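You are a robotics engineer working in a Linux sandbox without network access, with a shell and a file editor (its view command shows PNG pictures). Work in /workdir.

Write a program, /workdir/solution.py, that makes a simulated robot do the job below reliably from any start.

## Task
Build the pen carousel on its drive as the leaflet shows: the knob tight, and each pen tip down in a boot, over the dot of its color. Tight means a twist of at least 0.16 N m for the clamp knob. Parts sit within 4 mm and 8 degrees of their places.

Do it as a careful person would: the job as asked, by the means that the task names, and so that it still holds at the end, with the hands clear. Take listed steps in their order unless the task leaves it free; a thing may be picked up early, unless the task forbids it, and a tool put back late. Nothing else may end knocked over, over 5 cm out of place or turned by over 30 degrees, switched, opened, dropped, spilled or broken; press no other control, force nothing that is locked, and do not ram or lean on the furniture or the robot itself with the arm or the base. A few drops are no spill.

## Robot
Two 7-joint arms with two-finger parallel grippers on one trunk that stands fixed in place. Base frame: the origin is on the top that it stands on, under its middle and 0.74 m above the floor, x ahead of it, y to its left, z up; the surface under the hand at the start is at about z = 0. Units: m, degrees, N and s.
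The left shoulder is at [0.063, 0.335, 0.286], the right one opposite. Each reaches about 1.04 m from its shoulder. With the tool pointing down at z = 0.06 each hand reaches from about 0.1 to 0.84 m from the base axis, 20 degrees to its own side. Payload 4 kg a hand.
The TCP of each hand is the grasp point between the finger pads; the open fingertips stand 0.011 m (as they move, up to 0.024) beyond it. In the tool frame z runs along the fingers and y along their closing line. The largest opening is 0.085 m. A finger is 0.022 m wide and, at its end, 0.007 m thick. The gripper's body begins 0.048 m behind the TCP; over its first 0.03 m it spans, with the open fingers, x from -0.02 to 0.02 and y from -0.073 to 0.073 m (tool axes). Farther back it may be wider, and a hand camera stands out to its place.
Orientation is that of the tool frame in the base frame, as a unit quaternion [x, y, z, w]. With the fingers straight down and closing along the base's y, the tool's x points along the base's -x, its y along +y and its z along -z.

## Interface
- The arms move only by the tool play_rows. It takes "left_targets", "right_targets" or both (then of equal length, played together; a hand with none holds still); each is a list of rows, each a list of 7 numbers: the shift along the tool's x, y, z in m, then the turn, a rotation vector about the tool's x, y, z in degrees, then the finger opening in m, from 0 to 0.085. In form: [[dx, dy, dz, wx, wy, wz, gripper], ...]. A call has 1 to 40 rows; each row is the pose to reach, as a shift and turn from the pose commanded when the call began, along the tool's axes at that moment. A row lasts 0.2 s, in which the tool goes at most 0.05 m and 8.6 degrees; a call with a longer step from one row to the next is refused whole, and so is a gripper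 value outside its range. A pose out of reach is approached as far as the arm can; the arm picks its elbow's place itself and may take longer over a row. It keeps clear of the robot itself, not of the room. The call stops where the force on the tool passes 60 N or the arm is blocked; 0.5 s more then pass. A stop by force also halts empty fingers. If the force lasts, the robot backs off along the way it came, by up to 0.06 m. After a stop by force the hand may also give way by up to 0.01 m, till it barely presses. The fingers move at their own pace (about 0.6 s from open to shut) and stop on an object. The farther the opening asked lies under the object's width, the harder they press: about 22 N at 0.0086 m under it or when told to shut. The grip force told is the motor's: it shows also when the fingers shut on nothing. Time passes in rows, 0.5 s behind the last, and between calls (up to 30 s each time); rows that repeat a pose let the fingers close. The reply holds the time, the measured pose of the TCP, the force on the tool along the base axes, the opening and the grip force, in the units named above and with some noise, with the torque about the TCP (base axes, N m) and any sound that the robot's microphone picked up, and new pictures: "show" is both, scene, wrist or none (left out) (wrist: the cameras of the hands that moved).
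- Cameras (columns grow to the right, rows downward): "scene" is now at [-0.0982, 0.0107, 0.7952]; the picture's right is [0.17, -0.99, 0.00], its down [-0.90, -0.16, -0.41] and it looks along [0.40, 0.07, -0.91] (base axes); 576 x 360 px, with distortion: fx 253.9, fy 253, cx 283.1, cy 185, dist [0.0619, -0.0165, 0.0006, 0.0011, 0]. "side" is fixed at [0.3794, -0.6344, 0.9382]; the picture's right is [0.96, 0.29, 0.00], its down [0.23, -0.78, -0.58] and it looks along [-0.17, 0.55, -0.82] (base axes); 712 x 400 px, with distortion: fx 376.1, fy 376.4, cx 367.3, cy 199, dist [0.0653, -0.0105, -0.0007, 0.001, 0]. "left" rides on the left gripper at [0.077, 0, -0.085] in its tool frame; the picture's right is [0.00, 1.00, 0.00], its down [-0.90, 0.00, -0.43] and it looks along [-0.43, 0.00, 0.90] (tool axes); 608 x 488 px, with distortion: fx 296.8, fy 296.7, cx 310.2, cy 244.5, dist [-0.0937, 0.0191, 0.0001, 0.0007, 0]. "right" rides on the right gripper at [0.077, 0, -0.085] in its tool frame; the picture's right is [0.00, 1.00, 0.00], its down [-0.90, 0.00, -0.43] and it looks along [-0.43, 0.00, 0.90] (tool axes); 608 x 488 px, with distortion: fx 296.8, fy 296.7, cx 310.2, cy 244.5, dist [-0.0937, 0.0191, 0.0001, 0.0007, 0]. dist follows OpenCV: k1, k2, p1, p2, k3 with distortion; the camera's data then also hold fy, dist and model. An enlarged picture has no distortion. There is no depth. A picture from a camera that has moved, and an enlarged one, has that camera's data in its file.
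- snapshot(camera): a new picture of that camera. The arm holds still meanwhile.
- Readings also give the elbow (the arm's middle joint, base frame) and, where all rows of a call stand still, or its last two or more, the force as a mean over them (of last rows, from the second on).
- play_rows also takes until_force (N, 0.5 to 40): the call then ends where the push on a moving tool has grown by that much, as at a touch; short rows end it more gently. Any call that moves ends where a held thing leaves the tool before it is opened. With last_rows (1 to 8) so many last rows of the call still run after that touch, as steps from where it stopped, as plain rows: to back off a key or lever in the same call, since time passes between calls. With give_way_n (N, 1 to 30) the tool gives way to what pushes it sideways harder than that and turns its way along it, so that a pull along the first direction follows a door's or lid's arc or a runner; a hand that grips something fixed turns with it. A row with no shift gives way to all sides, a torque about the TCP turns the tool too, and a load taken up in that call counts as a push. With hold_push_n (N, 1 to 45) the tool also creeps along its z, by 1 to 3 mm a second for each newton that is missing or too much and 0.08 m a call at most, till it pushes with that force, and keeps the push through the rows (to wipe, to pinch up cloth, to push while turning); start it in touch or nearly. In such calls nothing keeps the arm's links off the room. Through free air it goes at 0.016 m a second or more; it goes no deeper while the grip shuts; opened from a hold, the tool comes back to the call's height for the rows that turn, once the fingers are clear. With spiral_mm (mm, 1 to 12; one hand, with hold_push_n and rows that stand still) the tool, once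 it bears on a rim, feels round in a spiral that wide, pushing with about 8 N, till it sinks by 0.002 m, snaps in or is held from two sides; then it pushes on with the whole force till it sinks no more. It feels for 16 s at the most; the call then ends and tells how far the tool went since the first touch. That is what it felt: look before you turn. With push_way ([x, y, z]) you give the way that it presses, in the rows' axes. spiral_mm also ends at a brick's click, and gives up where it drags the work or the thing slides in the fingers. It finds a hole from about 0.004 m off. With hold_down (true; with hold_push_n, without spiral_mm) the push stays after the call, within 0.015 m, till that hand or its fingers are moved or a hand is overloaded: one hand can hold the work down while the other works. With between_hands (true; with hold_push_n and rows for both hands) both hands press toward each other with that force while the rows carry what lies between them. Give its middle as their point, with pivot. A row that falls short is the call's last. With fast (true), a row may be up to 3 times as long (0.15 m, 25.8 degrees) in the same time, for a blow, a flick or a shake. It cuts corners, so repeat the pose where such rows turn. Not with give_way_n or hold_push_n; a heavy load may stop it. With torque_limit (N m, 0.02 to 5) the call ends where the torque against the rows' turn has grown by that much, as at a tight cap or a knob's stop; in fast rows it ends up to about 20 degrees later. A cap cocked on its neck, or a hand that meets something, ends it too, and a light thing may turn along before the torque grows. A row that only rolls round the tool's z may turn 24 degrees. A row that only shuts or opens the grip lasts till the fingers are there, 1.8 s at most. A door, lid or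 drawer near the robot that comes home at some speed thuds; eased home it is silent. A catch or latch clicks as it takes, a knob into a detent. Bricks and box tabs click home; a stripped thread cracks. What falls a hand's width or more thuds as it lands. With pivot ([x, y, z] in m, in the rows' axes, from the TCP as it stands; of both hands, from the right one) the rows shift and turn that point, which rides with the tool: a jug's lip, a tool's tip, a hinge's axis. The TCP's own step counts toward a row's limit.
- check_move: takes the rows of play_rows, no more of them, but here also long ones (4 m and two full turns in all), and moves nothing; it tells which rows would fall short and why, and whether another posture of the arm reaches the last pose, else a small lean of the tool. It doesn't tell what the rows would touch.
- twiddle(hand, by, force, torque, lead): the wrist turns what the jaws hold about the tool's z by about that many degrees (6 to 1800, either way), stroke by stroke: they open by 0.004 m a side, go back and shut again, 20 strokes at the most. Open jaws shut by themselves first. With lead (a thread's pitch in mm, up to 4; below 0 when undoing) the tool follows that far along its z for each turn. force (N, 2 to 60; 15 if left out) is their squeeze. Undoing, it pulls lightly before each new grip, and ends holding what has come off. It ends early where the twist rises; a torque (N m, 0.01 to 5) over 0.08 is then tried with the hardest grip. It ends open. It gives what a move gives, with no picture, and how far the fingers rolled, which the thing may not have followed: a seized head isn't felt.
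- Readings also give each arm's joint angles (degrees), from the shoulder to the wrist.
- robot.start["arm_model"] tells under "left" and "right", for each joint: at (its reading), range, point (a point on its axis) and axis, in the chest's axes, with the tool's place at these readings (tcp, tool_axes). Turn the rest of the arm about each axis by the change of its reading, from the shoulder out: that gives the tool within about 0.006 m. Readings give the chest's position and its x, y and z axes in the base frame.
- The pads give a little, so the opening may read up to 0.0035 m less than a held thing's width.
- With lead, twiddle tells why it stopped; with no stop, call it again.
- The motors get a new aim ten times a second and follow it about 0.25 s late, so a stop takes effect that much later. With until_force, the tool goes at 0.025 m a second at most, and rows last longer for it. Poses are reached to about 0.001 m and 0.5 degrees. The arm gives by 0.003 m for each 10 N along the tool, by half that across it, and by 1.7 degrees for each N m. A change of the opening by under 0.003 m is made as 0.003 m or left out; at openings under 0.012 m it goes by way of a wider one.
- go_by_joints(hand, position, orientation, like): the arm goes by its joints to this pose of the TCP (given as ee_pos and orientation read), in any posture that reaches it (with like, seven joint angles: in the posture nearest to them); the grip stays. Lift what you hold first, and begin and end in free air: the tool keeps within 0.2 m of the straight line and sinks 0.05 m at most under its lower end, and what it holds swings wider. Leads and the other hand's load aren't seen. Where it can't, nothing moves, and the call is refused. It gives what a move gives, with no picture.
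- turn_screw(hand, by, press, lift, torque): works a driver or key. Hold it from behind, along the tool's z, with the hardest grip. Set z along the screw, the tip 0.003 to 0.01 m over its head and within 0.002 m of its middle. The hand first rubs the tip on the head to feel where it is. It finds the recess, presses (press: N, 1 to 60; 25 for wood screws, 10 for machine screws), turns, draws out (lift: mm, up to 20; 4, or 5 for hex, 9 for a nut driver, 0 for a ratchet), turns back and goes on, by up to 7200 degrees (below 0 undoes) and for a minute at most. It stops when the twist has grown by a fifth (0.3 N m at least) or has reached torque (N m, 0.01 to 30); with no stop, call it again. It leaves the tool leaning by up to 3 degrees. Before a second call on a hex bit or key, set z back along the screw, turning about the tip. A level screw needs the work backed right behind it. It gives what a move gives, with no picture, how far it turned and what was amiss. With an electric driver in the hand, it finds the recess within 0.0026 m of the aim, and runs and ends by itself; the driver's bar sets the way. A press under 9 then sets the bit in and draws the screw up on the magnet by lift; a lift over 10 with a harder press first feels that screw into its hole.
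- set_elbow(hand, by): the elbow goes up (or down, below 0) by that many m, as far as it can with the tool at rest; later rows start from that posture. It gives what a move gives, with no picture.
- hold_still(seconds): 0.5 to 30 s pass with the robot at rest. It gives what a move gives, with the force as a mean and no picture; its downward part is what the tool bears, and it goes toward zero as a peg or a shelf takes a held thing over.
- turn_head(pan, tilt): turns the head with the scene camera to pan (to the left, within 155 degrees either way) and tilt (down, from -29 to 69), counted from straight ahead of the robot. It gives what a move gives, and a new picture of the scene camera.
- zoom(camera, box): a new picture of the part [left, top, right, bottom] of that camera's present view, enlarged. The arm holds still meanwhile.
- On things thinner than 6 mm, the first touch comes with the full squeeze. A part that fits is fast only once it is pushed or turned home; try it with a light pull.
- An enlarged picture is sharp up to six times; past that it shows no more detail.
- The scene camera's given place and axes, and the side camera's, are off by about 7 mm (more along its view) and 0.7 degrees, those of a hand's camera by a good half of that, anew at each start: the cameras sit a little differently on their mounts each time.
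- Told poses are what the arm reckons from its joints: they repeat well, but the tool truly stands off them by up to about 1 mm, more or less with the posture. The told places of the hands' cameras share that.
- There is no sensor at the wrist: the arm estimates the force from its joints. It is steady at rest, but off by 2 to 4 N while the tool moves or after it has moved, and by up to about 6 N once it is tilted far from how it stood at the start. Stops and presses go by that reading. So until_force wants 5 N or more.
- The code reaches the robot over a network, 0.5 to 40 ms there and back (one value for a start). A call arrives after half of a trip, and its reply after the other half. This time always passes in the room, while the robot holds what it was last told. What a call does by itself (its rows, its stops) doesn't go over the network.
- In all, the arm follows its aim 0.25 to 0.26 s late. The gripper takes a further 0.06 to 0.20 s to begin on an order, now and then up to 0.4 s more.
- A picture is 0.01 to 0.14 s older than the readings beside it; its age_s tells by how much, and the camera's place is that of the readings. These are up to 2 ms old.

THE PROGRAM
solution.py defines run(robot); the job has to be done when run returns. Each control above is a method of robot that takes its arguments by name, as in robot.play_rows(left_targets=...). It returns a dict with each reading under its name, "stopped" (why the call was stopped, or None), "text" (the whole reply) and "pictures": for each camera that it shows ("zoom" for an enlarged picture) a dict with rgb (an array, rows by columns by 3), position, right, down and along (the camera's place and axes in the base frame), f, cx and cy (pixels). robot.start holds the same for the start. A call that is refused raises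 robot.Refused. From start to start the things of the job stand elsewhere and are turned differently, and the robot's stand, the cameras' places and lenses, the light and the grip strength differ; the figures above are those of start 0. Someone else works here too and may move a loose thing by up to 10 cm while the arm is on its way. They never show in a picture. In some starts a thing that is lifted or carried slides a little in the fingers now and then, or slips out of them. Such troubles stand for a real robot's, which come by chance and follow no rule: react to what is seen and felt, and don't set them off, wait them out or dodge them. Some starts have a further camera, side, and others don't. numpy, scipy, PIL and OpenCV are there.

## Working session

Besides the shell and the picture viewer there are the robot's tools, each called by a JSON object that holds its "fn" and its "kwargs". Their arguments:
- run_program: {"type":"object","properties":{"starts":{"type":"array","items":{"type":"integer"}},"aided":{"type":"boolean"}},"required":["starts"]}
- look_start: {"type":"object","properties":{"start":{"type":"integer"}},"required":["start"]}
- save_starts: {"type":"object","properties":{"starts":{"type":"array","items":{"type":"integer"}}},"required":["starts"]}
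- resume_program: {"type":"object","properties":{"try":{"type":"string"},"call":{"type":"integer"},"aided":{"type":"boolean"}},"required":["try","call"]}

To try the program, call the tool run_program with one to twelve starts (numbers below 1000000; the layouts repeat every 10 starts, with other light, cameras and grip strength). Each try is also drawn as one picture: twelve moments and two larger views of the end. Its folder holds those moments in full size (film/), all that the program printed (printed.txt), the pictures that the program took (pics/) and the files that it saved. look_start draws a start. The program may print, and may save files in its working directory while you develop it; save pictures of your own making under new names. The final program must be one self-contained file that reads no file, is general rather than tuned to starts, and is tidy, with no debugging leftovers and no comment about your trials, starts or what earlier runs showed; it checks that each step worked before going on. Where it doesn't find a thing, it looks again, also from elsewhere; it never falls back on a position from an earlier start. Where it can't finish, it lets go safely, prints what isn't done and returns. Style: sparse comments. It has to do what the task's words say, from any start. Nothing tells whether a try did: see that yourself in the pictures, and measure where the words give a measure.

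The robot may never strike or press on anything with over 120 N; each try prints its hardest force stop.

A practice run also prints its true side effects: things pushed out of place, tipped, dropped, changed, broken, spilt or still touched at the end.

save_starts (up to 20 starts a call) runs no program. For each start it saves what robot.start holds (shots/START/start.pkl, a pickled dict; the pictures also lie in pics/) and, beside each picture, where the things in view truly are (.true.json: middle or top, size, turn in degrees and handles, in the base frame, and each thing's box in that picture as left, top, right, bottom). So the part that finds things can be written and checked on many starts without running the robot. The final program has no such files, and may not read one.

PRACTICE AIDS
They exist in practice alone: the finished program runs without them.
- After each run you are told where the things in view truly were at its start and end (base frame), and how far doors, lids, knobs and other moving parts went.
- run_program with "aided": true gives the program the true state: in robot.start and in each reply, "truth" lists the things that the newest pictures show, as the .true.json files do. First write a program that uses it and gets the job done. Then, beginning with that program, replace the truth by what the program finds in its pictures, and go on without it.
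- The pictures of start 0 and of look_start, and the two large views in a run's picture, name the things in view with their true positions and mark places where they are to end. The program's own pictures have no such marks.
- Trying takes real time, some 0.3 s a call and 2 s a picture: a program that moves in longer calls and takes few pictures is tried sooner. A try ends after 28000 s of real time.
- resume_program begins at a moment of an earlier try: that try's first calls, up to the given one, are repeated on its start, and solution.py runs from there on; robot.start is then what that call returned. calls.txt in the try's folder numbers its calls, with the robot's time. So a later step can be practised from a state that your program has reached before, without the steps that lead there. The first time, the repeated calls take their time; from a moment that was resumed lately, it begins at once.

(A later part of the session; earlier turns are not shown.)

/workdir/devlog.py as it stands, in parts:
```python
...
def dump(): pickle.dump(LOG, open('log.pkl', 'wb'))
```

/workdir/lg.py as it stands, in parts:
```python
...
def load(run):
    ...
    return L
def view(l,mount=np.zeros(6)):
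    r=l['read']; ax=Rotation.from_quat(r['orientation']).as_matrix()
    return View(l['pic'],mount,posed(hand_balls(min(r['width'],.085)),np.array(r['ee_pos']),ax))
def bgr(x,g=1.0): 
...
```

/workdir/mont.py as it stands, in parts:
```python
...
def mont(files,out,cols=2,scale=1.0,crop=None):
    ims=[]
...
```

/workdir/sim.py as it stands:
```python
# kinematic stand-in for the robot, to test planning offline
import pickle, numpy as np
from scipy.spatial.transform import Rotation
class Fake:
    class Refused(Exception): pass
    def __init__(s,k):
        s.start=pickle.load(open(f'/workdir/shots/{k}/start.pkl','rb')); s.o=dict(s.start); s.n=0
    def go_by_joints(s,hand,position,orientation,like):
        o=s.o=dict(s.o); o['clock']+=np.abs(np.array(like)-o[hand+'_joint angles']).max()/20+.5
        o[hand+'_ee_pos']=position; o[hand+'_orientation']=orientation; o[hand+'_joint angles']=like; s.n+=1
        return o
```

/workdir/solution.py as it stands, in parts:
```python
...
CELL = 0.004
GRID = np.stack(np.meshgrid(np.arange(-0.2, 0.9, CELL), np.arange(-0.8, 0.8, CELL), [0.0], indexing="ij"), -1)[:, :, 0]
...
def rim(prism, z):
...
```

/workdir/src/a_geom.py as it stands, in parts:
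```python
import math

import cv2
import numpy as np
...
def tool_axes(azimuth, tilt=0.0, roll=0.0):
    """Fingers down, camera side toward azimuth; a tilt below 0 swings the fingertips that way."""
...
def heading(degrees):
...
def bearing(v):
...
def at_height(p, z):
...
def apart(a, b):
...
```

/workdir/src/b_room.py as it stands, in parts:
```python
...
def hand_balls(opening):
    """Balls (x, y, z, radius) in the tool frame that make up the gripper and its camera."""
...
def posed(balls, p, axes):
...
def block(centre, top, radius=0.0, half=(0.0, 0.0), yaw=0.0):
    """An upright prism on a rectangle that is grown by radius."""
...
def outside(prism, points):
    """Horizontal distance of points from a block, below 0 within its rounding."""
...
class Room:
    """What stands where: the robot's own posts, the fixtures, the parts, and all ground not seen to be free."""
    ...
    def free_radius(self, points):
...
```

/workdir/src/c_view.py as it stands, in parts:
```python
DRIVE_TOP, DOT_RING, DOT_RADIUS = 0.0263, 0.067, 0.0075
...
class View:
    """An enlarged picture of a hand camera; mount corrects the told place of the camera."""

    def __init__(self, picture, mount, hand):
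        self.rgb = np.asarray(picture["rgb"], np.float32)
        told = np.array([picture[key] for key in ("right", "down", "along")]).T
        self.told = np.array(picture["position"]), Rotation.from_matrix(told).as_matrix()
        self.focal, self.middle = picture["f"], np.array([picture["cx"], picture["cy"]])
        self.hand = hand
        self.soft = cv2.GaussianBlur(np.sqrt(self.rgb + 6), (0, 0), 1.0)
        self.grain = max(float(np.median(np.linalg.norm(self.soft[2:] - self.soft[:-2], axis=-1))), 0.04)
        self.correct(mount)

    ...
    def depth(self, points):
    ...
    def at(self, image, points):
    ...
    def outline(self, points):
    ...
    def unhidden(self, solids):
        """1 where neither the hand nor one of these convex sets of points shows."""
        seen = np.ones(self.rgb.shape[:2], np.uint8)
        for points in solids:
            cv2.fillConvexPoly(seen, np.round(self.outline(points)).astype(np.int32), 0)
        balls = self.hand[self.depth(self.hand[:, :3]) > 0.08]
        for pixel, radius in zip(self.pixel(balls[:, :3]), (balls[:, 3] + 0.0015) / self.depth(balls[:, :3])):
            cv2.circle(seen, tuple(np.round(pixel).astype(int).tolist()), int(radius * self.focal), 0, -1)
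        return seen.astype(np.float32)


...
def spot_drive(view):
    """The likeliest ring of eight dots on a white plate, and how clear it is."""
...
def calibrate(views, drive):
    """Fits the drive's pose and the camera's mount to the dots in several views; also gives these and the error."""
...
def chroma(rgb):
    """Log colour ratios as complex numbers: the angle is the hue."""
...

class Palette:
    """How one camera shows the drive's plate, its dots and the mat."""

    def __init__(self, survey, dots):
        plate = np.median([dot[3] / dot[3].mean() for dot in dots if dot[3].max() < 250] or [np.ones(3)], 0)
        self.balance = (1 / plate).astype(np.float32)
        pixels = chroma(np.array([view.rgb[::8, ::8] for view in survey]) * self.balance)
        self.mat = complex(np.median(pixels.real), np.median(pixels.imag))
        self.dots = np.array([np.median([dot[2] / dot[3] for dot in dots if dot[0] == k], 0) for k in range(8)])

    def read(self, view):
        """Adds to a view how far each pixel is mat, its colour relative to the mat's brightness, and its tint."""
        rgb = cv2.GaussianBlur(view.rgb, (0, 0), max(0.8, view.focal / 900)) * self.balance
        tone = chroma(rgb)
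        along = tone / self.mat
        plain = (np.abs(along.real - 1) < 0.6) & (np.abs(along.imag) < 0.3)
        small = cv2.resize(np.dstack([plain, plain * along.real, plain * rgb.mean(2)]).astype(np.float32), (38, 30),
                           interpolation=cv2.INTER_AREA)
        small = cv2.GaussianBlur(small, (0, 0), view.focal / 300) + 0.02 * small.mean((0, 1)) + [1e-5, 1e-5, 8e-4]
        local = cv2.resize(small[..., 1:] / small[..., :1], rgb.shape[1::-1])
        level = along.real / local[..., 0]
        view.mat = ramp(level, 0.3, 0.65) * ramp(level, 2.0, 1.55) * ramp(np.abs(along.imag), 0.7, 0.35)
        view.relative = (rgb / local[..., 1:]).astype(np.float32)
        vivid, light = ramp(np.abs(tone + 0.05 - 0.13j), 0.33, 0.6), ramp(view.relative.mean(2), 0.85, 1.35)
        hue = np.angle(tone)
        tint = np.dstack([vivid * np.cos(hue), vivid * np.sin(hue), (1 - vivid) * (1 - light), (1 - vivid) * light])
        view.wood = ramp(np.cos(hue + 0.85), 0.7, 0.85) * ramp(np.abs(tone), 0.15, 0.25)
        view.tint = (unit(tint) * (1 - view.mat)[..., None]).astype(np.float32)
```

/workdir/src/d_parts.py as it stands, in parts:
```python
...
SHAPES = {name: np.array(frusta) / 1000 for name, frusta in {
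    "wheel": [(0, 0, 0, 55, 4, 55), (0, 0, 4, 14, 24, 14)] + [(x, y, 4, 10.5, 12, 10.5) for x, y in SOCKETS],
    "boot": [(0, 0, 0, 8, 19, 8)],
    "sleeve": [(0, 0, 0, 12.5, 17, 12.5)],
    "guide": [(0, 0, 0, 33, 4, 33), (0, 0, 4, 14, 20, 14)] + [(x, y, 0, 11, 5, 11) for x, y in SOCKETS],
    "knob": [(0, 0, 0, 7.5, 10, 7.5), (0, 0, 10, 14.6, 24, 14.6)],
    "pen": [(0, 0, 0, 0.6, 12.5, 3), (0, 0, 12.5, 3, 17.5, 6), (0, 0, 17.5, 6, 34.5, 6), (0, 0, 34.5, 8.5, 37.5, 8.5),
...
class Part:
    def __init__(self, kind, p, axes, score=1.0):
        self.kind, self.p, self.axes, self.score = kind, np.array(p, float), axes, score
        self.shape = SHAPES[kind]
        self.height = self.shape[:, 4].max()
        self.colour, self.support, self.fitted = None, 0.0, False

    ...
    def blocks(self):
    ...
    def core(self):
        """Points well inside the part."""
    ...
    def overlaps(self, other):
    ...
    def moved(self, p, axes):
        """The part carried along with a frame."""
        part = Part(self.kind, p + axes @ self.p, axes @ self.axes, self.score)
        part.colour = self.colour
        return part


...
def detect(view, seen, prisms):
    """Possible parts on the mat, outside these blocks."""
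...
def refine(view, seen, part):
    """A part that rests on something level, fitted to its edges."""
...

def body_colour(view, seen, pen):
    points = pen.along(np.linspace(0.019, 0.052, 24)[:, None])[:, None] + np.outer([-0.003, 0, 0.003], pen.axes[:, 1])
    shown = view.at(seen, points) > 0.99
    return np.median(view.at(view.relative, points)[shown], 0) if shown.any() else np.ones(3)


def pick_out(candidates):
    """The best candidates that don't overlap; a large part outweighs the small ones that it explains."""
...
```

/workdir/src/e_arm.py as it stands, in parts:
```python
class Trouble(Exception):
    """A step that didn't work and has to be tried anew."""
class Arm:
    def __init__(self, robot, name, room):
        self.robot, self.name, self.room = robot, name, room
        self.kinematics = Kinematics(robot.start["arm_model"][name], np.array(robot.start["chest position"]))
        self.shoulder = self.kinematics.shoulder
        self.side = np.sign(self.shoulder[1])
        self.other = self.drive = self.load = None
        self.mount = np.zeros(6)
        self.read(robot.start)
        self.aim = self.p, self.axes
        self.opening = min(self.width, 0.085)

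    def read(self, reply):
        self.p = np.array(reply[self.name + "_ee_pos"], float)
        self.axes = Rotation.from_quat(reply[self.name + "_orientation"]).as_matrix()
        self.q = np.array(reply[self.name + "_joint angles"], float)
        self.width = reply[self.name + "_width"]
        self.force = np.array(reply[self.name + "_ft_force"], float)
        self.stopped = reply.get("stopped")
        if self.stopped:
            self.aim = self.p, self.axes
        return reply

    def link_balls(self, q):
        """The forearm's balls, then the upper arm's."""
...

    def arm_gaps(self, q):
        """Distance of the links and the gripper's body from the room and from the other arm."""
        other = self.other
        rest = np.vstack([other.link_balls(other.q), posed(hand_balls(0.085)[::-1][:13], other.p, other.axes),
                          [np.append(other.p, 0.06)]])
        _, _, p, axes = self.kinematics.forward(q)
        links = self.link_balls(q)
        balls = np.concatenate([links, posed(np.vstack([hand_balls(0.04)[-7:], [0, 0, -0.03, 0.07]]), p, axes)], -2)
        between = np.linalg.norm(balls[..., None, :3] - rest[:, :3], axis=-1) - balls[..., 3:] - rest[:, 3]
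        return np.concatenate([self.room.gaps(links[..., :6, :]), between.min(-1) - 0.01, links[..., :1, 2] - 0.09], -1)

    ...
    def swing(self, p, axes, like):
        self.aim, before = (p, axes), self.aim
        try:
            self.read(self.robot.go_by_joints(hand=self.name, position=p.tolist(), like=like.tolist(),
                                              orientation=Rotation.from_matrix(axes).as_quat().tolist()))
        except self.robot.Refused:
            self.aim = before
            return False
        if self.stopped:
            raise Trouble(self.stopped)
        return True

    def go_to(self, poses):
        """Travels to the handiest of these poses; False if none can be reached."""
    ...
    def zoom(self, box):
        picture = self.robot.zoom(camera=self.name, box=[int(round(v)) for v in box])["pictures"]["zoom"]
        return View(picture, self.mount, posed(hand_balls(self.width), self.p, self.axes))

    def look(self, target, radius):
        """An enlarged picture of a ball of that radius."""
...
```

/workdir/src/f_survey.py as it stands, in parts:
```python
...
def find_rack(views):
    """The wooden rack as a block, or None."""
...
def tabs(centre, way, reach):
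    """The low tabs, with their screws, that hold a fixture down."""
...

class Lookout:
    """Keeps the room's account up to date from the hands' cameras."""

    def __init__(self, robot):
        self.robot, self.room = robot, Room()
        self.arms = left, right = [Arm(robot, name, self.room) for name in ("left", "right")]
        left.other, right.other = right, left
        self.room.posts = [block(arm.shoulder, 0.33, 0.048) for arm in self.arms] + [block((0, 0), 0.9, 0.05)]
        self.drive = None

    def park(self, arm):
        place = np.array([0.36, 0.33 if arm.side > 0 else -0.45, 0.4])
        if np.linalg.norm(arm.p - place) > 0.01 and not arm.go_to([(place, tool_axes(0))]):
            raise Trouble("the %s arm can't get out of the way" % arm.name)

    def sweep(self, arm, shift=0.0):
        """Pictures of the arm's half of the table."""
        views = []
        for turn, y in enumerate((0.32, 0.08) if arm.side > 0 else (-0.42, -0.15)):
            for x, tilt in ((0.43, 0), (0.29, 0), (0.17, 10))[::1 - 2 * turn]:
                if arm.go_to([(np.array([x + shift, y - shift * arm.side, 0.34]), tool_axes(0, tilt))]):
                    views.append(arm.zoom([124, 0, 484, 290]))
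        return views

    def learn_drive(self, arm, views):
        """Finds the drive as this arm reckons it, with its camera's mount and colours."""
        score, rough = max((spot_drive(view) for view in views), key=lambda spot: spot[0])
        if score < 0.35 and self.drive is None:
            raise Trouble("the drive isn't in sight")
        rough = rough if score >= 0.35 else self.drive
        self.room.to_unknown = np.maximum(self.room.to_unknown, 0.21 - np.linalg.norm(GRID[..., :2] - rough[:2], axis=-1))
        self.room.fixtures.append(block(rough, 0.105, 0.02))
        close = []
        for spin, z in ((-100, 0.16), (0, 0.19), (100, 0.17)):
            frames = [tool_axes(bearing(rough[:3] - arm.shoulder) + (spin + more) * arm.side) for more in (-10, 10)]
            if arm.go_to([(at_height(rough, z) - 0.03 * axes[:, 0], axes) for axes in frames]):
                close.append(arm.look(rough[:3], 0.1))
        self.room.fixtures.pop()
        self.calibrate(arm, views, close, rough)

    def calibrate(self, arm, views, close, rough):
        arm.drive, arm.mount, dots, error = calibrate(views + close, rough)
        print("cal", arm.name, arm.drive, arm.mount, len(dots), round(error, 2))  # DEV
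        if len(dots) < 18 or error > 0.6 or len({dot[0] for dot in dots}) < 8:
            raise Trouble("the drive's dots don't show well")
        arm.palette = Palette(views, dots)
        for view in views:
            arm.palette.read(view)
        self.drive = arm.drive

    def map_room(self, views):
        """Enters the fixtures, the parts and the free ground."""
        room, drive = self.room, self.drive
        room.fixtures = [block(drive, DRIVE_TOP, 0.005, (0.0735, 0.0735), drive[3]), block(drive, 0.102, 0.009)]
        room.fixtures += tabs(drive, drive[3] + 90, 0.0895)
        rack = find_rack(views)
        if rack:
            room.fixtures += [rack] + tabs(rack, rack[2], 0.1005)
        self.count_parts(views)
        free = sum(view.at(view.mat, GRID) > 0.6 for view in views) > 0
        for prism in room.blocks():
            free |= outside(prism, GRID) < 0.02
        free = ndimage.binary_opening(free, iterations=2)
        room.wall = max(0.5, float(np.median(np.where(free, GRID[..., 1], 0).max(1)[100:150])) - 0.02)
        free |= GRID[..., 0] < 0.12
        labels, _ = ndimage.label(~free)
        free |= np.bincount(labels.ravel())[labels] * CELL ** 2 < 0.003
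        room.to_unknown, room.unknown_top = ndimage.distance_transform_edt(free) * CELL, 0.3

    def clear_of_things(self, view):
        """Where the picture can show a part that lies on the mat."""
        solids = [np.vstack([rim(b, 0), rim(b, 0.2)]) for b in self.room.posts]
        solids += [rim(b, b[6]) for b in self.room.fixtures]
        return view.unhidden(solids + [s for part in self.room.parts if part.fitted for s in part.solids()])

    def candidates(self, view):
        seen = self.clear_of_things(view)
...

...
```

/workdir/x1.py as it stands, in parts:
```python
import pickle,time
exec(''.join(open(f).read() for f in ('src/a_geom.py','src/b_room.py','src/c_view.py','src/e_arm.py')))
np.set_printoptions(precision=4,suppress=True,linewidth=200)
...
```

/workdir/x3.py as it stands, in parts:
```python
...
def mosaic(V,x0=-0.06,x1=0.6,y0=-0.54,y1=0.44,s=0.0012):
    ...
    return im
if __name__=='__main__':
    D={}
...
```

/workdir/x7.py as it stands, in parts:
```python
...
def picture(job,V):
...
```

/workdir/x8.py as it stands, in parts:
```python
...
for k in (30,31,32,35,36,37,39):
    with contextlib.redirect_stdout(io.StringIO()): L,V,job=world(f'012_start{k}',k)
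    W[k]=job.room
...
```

View /workdir/v/a.png

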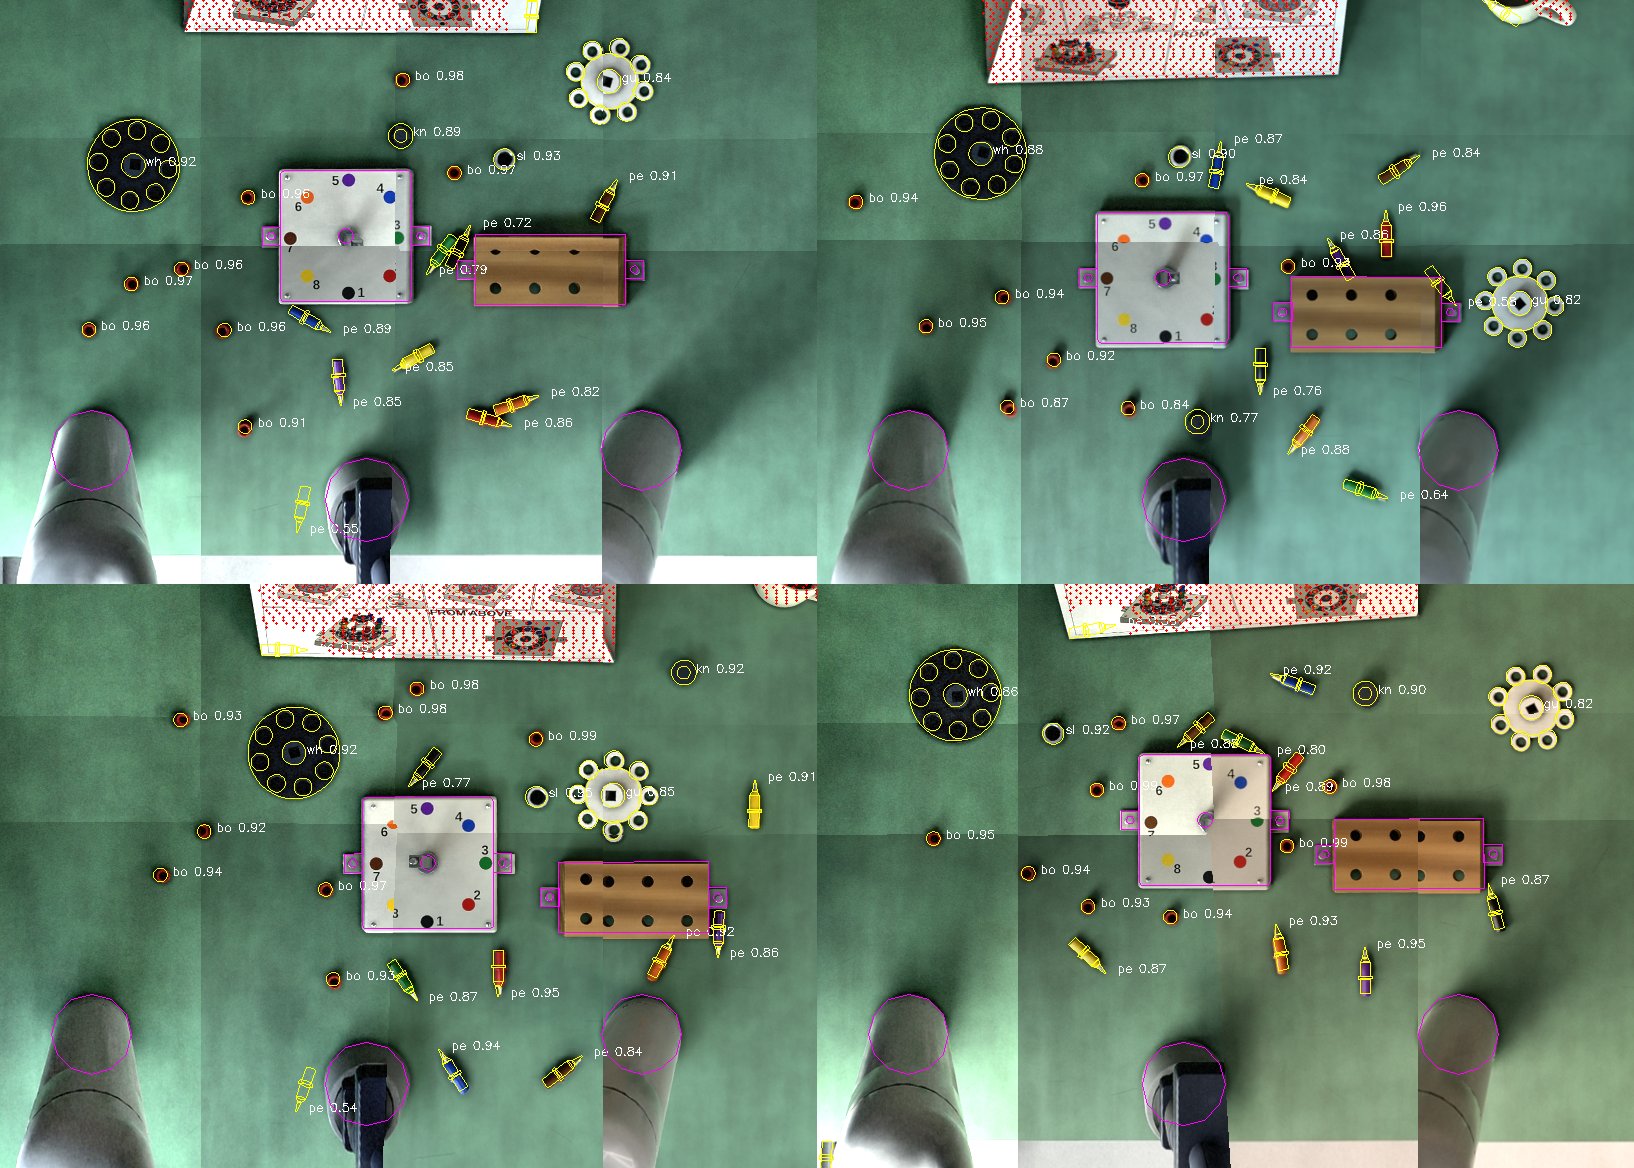

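```bash
cd /workdir && python - <<'EOF'
import re
def sub(f,a,b):
    s=open(f).read(); assert s.count(a)==1,(f,a,s.count(a)); open(f,'w').write(s.replace(a,b))
sub('src/a_geom.py','import math\n','import math\nfrom collections import namedtuple\n')
# common frame for both arms, parked other arm
sub('src/e_arm.py','''        self.other = self.drive = self.load = None
        self.mount = np.zeros(6)
        self.read(robot.start)
        self.aim = self.p, self.axes
''','''        self.other = self.load = self.palette = None
        self.mount, self.offset = np.zeros(6), np.zeros(3)
        self.read(robot.start)
        self.aim, self.at_rest = (self.p, self.axes), self.bulk()
''')
sub('src/e_arm.py','''self.p = np.array(reply[self.name + "_ee_pos"], float)''','''self.p = reply[self.name + "_ee_pos"] - self.offset''')
sub('src/e_arm.py','''        self.width = reply[self.name + "_width"]
''','''        self.width, self.squeeze = reply[self.name + "_width"], reply[self.name + "_finger_force"]
''')
sub('src/e_arm.py','''    def arm_gaps(self, q):
        """Distance of the links and the gripper's body from the room and from the other arm."""
        other = self.other
        rest = np.vstack([other.link_balls(other.q), posed(hand_balls(0.085)[::-1][:13], other.p, other.axes),
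                          [np.append(other.p, 0.06)]])
''','''    def bulk(self):
        hand = np.vstack([hand_balls(0.085)[-13:], [0, 0, 0, 0.06]])
        return np.vstack([self.link_balls(self.q), posed(hand, self.p, self.axes)])

    def arm_gaps(self, q):
        """Distance of the links and the gripper's body from the room and from the other arm at rest."""
        rest = self.other.at_rest
''')
sub('src/e_arm.py','position=p.tolist(), like=like.tolist(),','position=(p + self.offset).tolist(), like=like.tolist(),')
sub('src/e_arm.py','return View(picture, self.mount, posed(hand_balls(self.width), self.p, self.axes))',
 '''view = View(picture, self.offset, self.mount, posed(hand_balls(self.width), self.p, self.axes))
        if self.palette:
            self.palette.read(view)
        return view''')
sub('src/c_view.py','def __init__(self, picture, mount, hand):','def __init__(self, picture, offset, mount, hand):')
sub('src/c_view.py','self.told = np.array(picture["position"]), Rotation','self.told = picture["position"] - offset, Rotation')
sub('src/d_parts.py','"knob": [(0, 0, 0, 7.5, 10, 7.5), (0, 0, 10, 14.6, 24, 14.6)]','"knob": [(0, 0, 0, 7.5, 12, 7.5), (0, 0, 12, 14.6, 24, 14.6)]')
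sub('lg.py','def view(l,mount=np.zeros(6)):','def view(l,mount=np.zeros(6),offset=np.zeros(3)):')
sub('lg.py',"return View(l['pic'],mount,posed(hand_balls(min(r['width'],.085)),np.array(r['ee_pos']),ax))","return View(l['pic'],offset,mount,posed(hand_balls(min(r['width'],.085)),np.array(r['ee_pos'])-offset,ax))")
EOF
cat > /tmp/col.py <<'EOF'
import sys; sys.path.insert(0,'/workdir')
from lg import *
EOF
sed -n 1,60p runs/009_start3/trace.txt 2>/dev/null | cut -c1-200 | head -5; ls runs/009_start3 runs/012_start30; grep -n "held thing" -B3 -A1 runs/009_start3/printed.txt | cut -c1-260 | head -20
```

```text
runs/009_start3:
calls.txt
film
film.png
log.pkl
pics
printed.txt
solution.py

runs/012_start30:
calls.txt
film
film.png
log.pkl
pics
printed.txt
solution.py
trace.txt
41-l 1 t 0.8 [0.3007 0.3465 0.063 ] e [-0.3 -0.5  0. ] [ 0.2 -0.2 -0.1] q [ -3.  22.   0. 143.   0.  15.  34.] F [-0.9, 2.1, 0.2] w 0.0352 0.0
42-l 4 t 1.3 [0.3008 0.3473 0.0335] e [-0.2  0.3  0.5] [0. 0. 0.] q [ -4.  29.   0. 144.   0.   7.  34.] F [-1.6, 1.0, -0.5] w 0.0352 0.1
43-l 1 t 0.9 [0.3008 0.3473 0.0334] e [ 0.   0.  -0.1] [ 0.1 -0.   0.6] q [ -4.  29.   0. 144.   0.   7.  34.] F [-0.3, 0.6, -0.9] w 0.012 17.2
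44:l 4 t 1.0 [0.3015 0.3471 0.1307] e [  0.5   0.1 -29.3] [ 0.3  0.2 -0.3] q [ -3.   9.   0. 137.   1.  34.  33.] F [-2.3, 1.2, -0.5] w 0.0116 0.1 stopped in row 4 (left hand): the held thing left the tool; the commanded pose is now the measured one
45-l 0 t 5.3 [ 0.275  -0.025   0.1596] e [ 0.3 -0.2 -0.4] [ 0.  -0.1 -0.2] q [ 58.  24.  -1. 105.   1.  50. -59.] F [-0.8, 1.4, -0.2] w 0.0116 0.0
```

```bash
cd /workdir && python - <<'EOF'
def sub(f,a,b):
    s=open(f).read(); assert s.count(a)==1,(f,a,s.count(a)); open(f,'w').write(s.replace(a,b))
sub('src/c_view.py','''        for points in solids:
            cv2.fillConvexPoly(seen, np.round(self.outline(points)).astype(np.int32), 0)
''','''        for points in solids:
            points = points[self.depth(points) > 0.03]
            if len(points) > 2:
                cv2.fillConvexPoly(seen, np.round(self.outline(points)).astype(np.int32), 0)
''')
sub('src/c_view.py','''class Palette:''','''def mismatch(colour, others):
    """How unlike a colour is to each of the others, all relative to the mat's brightness."""
    a, b = chroma(60 * np.asarray(colour)), chroma(60 * np.asarray(others))
    hue = np.abs(np.angle(a / (b + 1e-6))) * np.minimum(np.minimum(np.abs(a), np.abs(b)), 1)
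    brightness = np.log((np.max(colour) + 0.15) / (np.max(others, -1) + 0.15))
    return np.sqrt((1.5 * hue) ** 2 + (0.4 * (np.abs(a) - np.abs(b))) ** 2 + (0.5 * brightness) ** 2)


class Palette:''')
sub('src/c_view.py','self.dots = np.array([np.median(','self.dots = 2.6 * np.array([np.median(')
sub('src/c_view.py','''        view.relative = (rgb''','''        view.dots, view.relative = self.dots, (rgb''')
sub('src/d_parts.py','self.colour, self.support, self.fitted = None, 0.0, False','self.support, self.fitted, self.unlike, self.dot = 0.0, False, None, None')
sub('src/d_parts.py','part.colour = self.colour','part.unlike, part.dot = self.unlike, self.dot')
sub('src/d_parts.py','''def body_colour(view, seen, pen):
''','''def unlike_dots(view, seen, pen):
    """How unlike the pen's body is to each dot."""
''')
sub('src/d_parts.py','return np.median(view.at(view.relative, points)[shown], 0) if shown.any() else np.ones(3)','return mismatch(np.median(view.at(view.relative, points)[shown], 0), view.dots) if shown.any() else np.ones(8)')
s=open('src/f_survey.py').read()
s=s[:s.index('class Lookout:')]+'''class Lookout:
    """Keeps the room's account up to date from the hands' cameras."""

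    def __init__(self, robot):
        self.robot, self.room = robot, Room()
        self.arms = left, right = [Arm(robot, name, self.room) for name in ("left", "right")]
        left.other, right.other = right, left
        self.room.posts = [block(arm.shoulder, 0.33, 0.048) for arm in self.arms] + [block((0, 0), 0.9, 0.05)]
        self.drive = self.flats = None

    def park(self, arm):
        place = np.array([0.36, 0.33 if arm.side > 0 else -0.45, 0.4])
        if np.linalg.norm(arm.p - place) > 0.01:
            if not arm.go_to([(place, tool_axes(0))]):
                raise Trouble("the %s arm can't get out of the way" % arm.name)
            arm.at_rest = arm.bulk()

    def sweep(self, arm, shift=0.0):
        """Pictures of the arm's half of the table."""
        self.park(arm.other)
        views = []
        for turn, y in enumerate((0.32, 0.08) if arm.side > 0 else (-0.42, -0.15)):
            for x, tilt in ((0.43, 0), (0.29, 0), (0.17, 10))[::1 - 2 * turn]:
                if arm.go_to([(np.array([x + shift, y - shift * arm.side, 0.34]), tool_axes(0, tilt))]):
                    views.append(arm.zoom([124, 0, 484, 290]))
        return views

    def survey(self):
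        views = []
        for arm in self.arms[::-1]:
            for shift in (0, 0.04, -0.04):
                own = self.sweep(arm, shift)
                if self.learn_drive(arm, own):
                    break
            else:
                raise Trouble("the drive's dots don't show")
            views += own
        self.map_room(views)

    def learn_drive(self, arm, views):
        """Looks at the drive from three sides; False if it doesn't show well."""
        score, rough = max((spot_drive(view) for view in views), key=lambda spot: spot[0], default=(0, None))
        rough = rough if self.drive is None else self.drive
        if score < 0.35 and self.drive is None:
            return False
        self.room.to_unknown = np.maximum(self.room.to_unknown, 0.21 - np.linalg.norm(GRID[..., :2] - rough[:2], axis=-1))
        self.room.fixtures = [block(rough, 0.105, 0.02)]
        close = []
        for spin, z in ((-100, 0.16), (0, 0.19), (100, 0.17)):
            frames = [tool_axes(bearing(rough[:3] - arm.shoulder) + (spin + more) * arm.side) for more in (-10, 10)]
            if arm.go_to([(at_height(rough, z) - 0.03 * axes[:, 0], axes) for axes in frames]):
                close.append(arm.look(rough[:3], 0.1))
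        return self.adjust(arm, views, close, rough)

    def adjust(self, arm, views, close, rough):
        """Sets the arm's camera mount and colours, and its offset from the arm that saw the drive first."""
        drive, mount, dots, error = calibrate(views + close, rough)
        print("cal", arm.name, drive, mount, len(dots), round(error, 2))  # DEV
        if len(dots) < 18 or error > 0.6 or len({dot[0] for dot in dots}) < 8:
            return False
        self.drive = drive if self.drive is None else self.drive
        arm.mount, arm.offset, arm.palette = mount, drive[:3] - self.drive[:3], Palette(views, dots)
        arm.p = arm.p - arm.offset
        for view in views:
            view.place = view.place - arm.offset
            arm.palette.read(view)
        return True

    def map_room(self, views):
        """Enters the fixtures, the free ground and the parts."""
        room, drive = self.room, self.drive
        round_plate = at_height(drive, 0) + 0.09 * heading(drive[3] + 45 * np.arange(8) + np.array([[-4], [0], [4]]))
        bare = np.max([view.at(view.mat, round_plate) for view in views], 0).sum(0)
        self.flats = drive[3] + 45 * np.argmax(bare[:4] + bare[4:])
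        room.fixtures = [block(drive, DRIVE_TOP, 0.005, (0.0735, 0.0735), self.flats), block(drive, 0.102, 0.009)]
        room.fixtures += tabs(drive, self.flats + 90, 0.0895)
        rack = find_rack(views)
        if rack:
            room.fixtures += [rack] + tabs(rack, rack[2], 0.1005)
        found = pick_out([part for view in views for part in self.candidates(view)])
        free = sum(view.at(view.mat, GRID) > 0.6 for view in views) > 0
        for prism in room.fixtures + [b for part in found if part.score > 0.72 for b in part.blocks()]:
            free |= outside(prism, GRID) < 0.02
        free = ndimage.binary_opening(free, iterations=2)
        room.wall = max(0.5, float(np.median(np.where(free, GRID[..., 1], 0).max(1)[100:150])) - 0.02)
        free |= GRID[..., 0] < 0.12
        labels, _ = ndimage.label(~free)
        free |= np.bincount(labels.ravel())[labels] * CELL ** 2 < 0.003
        room.to_unknown, room.unknown_top = ndimage.distance_transform_edt(free) * CELL, 0.3
        self.take_stock(found)

    def clear_of_things(self, view):
        """Where the picture can show a part that lies on the mat."""
        solids = [np.vstack([rim(b, z) for z in (0, 0.1, 0.2, 0.3)]) for b in self.room.posts]
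        solids += [rim(b, b[6]) for b in self.room.fixtures]
        return view.unhidden(solids + [s for part in self.room.parts if part.fitted for s in part.solids()])

    def candidates(self, view):
        seen = self.clear_of_things(view)
        found = detect(view, seen, self.room.posts + [b for b in self.room.fixtures if b[6] > 0.02])
        parts = [refine(view, seen, part) for part in found if part.score > 0.62]
        for part in parts:
            part.score = (part.score + part.support) / 2 + 0.01 * math.log(view.focal / view.depth(part.p) / 1000)
            if part.kind == "pen":
                part.unlike = unlike_dots(view, seen, part)
        return parts

    def take_stock(self, found):
        """Keeps the likeliest of these loose parts, as many as the kit has, and gives each pen its dot."""
        fitted = [part for part in self.room.parts if part.fitted]
        found = sorted((part for part in found if part.score > 0.55 and self.room.free_radius(part.middle) > 0.008),
                       key=lambda part: -part.score)
        loose = []
        for kind in [kind for kind in SHAPES if kind != "pen"]:
            lacking = (8 if kind == "boot" else 1) - sum(part.kind == kind for part in fitted)
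            loose += [part for part in found if part.kind == kind][:lacking]
        pens = [part for part in found if part.kind == "pen"]
        dots = [k for k in range(8) if not any(part.kind == "pen" and part.dot == k for part in fitted)]
        cost = np.reshape([np.minimum(pen.unlike[dots], 1.5) - 3 * pen.score for pen in pens], (len(pens), len(dots)))
        for i, k in zip(*linear_sum_assignment(cost)):
            if pens[i].unlike[dots[k]] < 1.2:
                pens[i].dot = dots[k]
                loose.append(pens[i])
        self.room.parts = fitted + loose

    def update(self, views):
        """Drops the loose parts that these views show to be gone, and adds those that they show."""
        known = [part for part in self.room.parts if not part.fitted]
        for view in views:
            bare = view.mat * self.clear_of_things(view)
            known = [part for part in known if view.at(bare, part.core()[None]).mean() < 0.5]
        new = [part for view in views for part in self.candidates(view)]
        known = [part for part in known if not any(part.overlaps(other) and other.score > 0.7 for other in new)]
        self.take_stock(pick_out(known + new))

    def track(self, view, part):
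        """Corrects a loose part's place from a close view; False if it isn't there."""
        seen = self.clear_of_things(view)
        found = refine(view, seen, part)
        there = found.support > 0.5 and apart(found.middle, part.middle) < 0.006
        print("   track", part.kind, (found.middle - part.middle) * 1000, round(found.support, 2))  # DEV
        if there:
            part.p, part.axes = found.p, found.axes
        return there
'''
open('src/f_survey.py','w').write(s)
EOF
cat > x7.py <<'EOF'
from lg import *
from sim import Fake
from x3 import mosaic
def world(run,k,cls=None):
    L=load(run); job=(cls or Lookout)(Fake(k%10)); V=[]
    for arm in job.arms: job.park(arm)
    for arm in job.arms[::-1]:
        W=[view(l) for l in L[:18] if l['hand']==arm.name]
        rough=job.drive if job.drive is not None else max(map(spot_drive,W[:6]),key=lambda t:t[0])[1]
        assert job.adjust(arm,W[:6],W[6:],rough); V+=W[:6]
    job.map_room(V)
    return L,V,job
def picture(job,V):
    im=bgr(mosaic(V,x0=-.1),.8); px=lambda s:(np.c_[.44-s[:,1],.6-s[:,0]]/.0012).astype(np.int32)
    for p in job.room.parts:
        for s in p.solids(): cv2.polylines(im,[cv2.convexHull(px(s))],True,(0,255,255))
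        cv2.putText(im,'%s %.2f'%(p.kind[:2] if p.dot is None else 'pu or br ye bk re gr bl'.split()[p.dot],p.score),(int((.44-p.p[1])/.0012)+12,int((.6-p.p[0])/.0012)),0,.4,(255,255,255))
    for b in job.room.fixtures+job.room.posts: cv2.polylines(im,[cv2.convexHull(px(rim(b,0)))],True,(255,0,255))
    for u in px(GRID[job.room.to_unknown==0][::3]): cv2.circle(im,tuple(u.tolist()),1,(0,0,255),-1)
    return im
if __name__=='__main__':
    ims=[]
    for k in map(int,sys.argv[1:]):
        t=time.time(); L,V,job=world(f'012_start{k}',k); P=job.room.parts
        print(k,round(time.time()-t),round(job.room.wall,2),round(job.flats),{n:sum(p.kind==n for p in P) for n in SHAPES},' '.join('%d:%.2f/%.2f'%(p.dot,p.unlike[p.dot],np.delete(p.unlike,p.dot).min()) for p in sorted((p for p in P if p.kind=='pen'),key=lambda p:p.dot)))
        if k==30: print(job.arms[0].palette.dots)
        ims.append(picture(job,V))
        r=job.room; pickle.dump(dict(fixtures=r.fixtures,wall=r.wall,to_unknown=r.to_unknown,drive=job.drive,flats=job.flats,dots=job.arms[0].palette.dots,parts=[(p.kind,p.p,p.axes,p.dot) for p in P]),open(f'v/room{k%10}.pkl','wb'))
    mont(ims[:4],'v/a.png',2)
EOF
time python x7.py 30 31 32 35 36 37 39 2>&1 | grep -v '^cal'
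```

```text
30 16 0.63 0 {'wheel': 1, 'boot': 8, 'sleeve': 1, 'guide': 1, 'knob': 1, 'pen': 8} 0:0.33/0.97 1:0.42/0.59 2:0.12/0.88 3:0.15/0.74 4:0.39/0.91 5:0.22/1.00 6:0.21/1.00 7:0.06/1.02
[[0.8102 0.2122 1.6593]
 [2.9179 0.9265 0.1357]
 [0.7405 0.305  0.1435]
 [3.2921 2.6052 0.4823]
 [0.172  0.1984 0.241 ]
 [2.0791 0.242  0.2189]
 [0.1715 1.1602 0.4043]
 [0.112  0.5022 2.0294]]
31 14 0.62 0 {'wheel': 1, 'boot': 8, 'sleeve': 1, 'guide': 1, 'knob': 1, 'pen': 8} 0:0.08/1.05 1:0.41/0.42 2:0.10/0.82 3:0.09/0.69 4:0.28/0.76 5:0.03/1.22 6:0.25/0.74 7:0.08/0.93
32 13 0.53 0 {'wheel': 1, 'boot': 8, 'sleeve': 1, 'guide': 1, 'knob': 1, 'pen': 8} 0:0.10/0.87 1:0.14/0.59 2:0.13/0.78 3:0.09/0.73 4:0.12/0.75 5:0.18/0.97 6:0.16/0.76 7:0.22/0.79
35 14 0.58 0 {'wheel': 1, 'boot': 8, 'sleeve': 1, 'guide': 1, 'knob': 1, 'pen': 8} 0:0.15/1.01 1:0.16/0.71 2:0.12/0.85 3:0.18/0.75 4:0.10/0.92 5:0.13/1.13 6:0.27/0.95 7:0.14/0.95
36 14 0.5 0 {'wheel': 1, 'boot': 8, 'sleeve': 1, 'guide': 1, 'knob': 1, 'pen': 8} 0:0.07/0.82 1:0.33/0.44 2:0.25/0.72 3:0.16/0.80 4:0.13/0.59 5:0.13/0.79 6:0.22/0.78 7:0.17/0.79
37 14 0.53 0 {'wheel': 1, 'boot': 8, 'sleeve': 1, 'guide': 1, 'knob': 1, 'pen': 8} 0:0.28/0.99 1:0.29/0.60 2:0.25/0.78 3:0.08/0.66 4:0.05/0.79 5:0.26/1.20 6:0.11/0.94 7:0.35/1.02
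39 14 0.58 0 {'wheel': 1, 'boot': 8, 'sleeve': 1, 'guide': 1, 'knob': 1, 'pen': 8} 0:0.25/0.65 1:0.45/0.45 2:0.20/0.57 3:0.09/0.78 4:0.03/0.37 5:0.22/0.92 6:0.26/0.73 7:0.08/0.95
real	1m42.631s
user	1m46.556s
sys	0m2.220s
```

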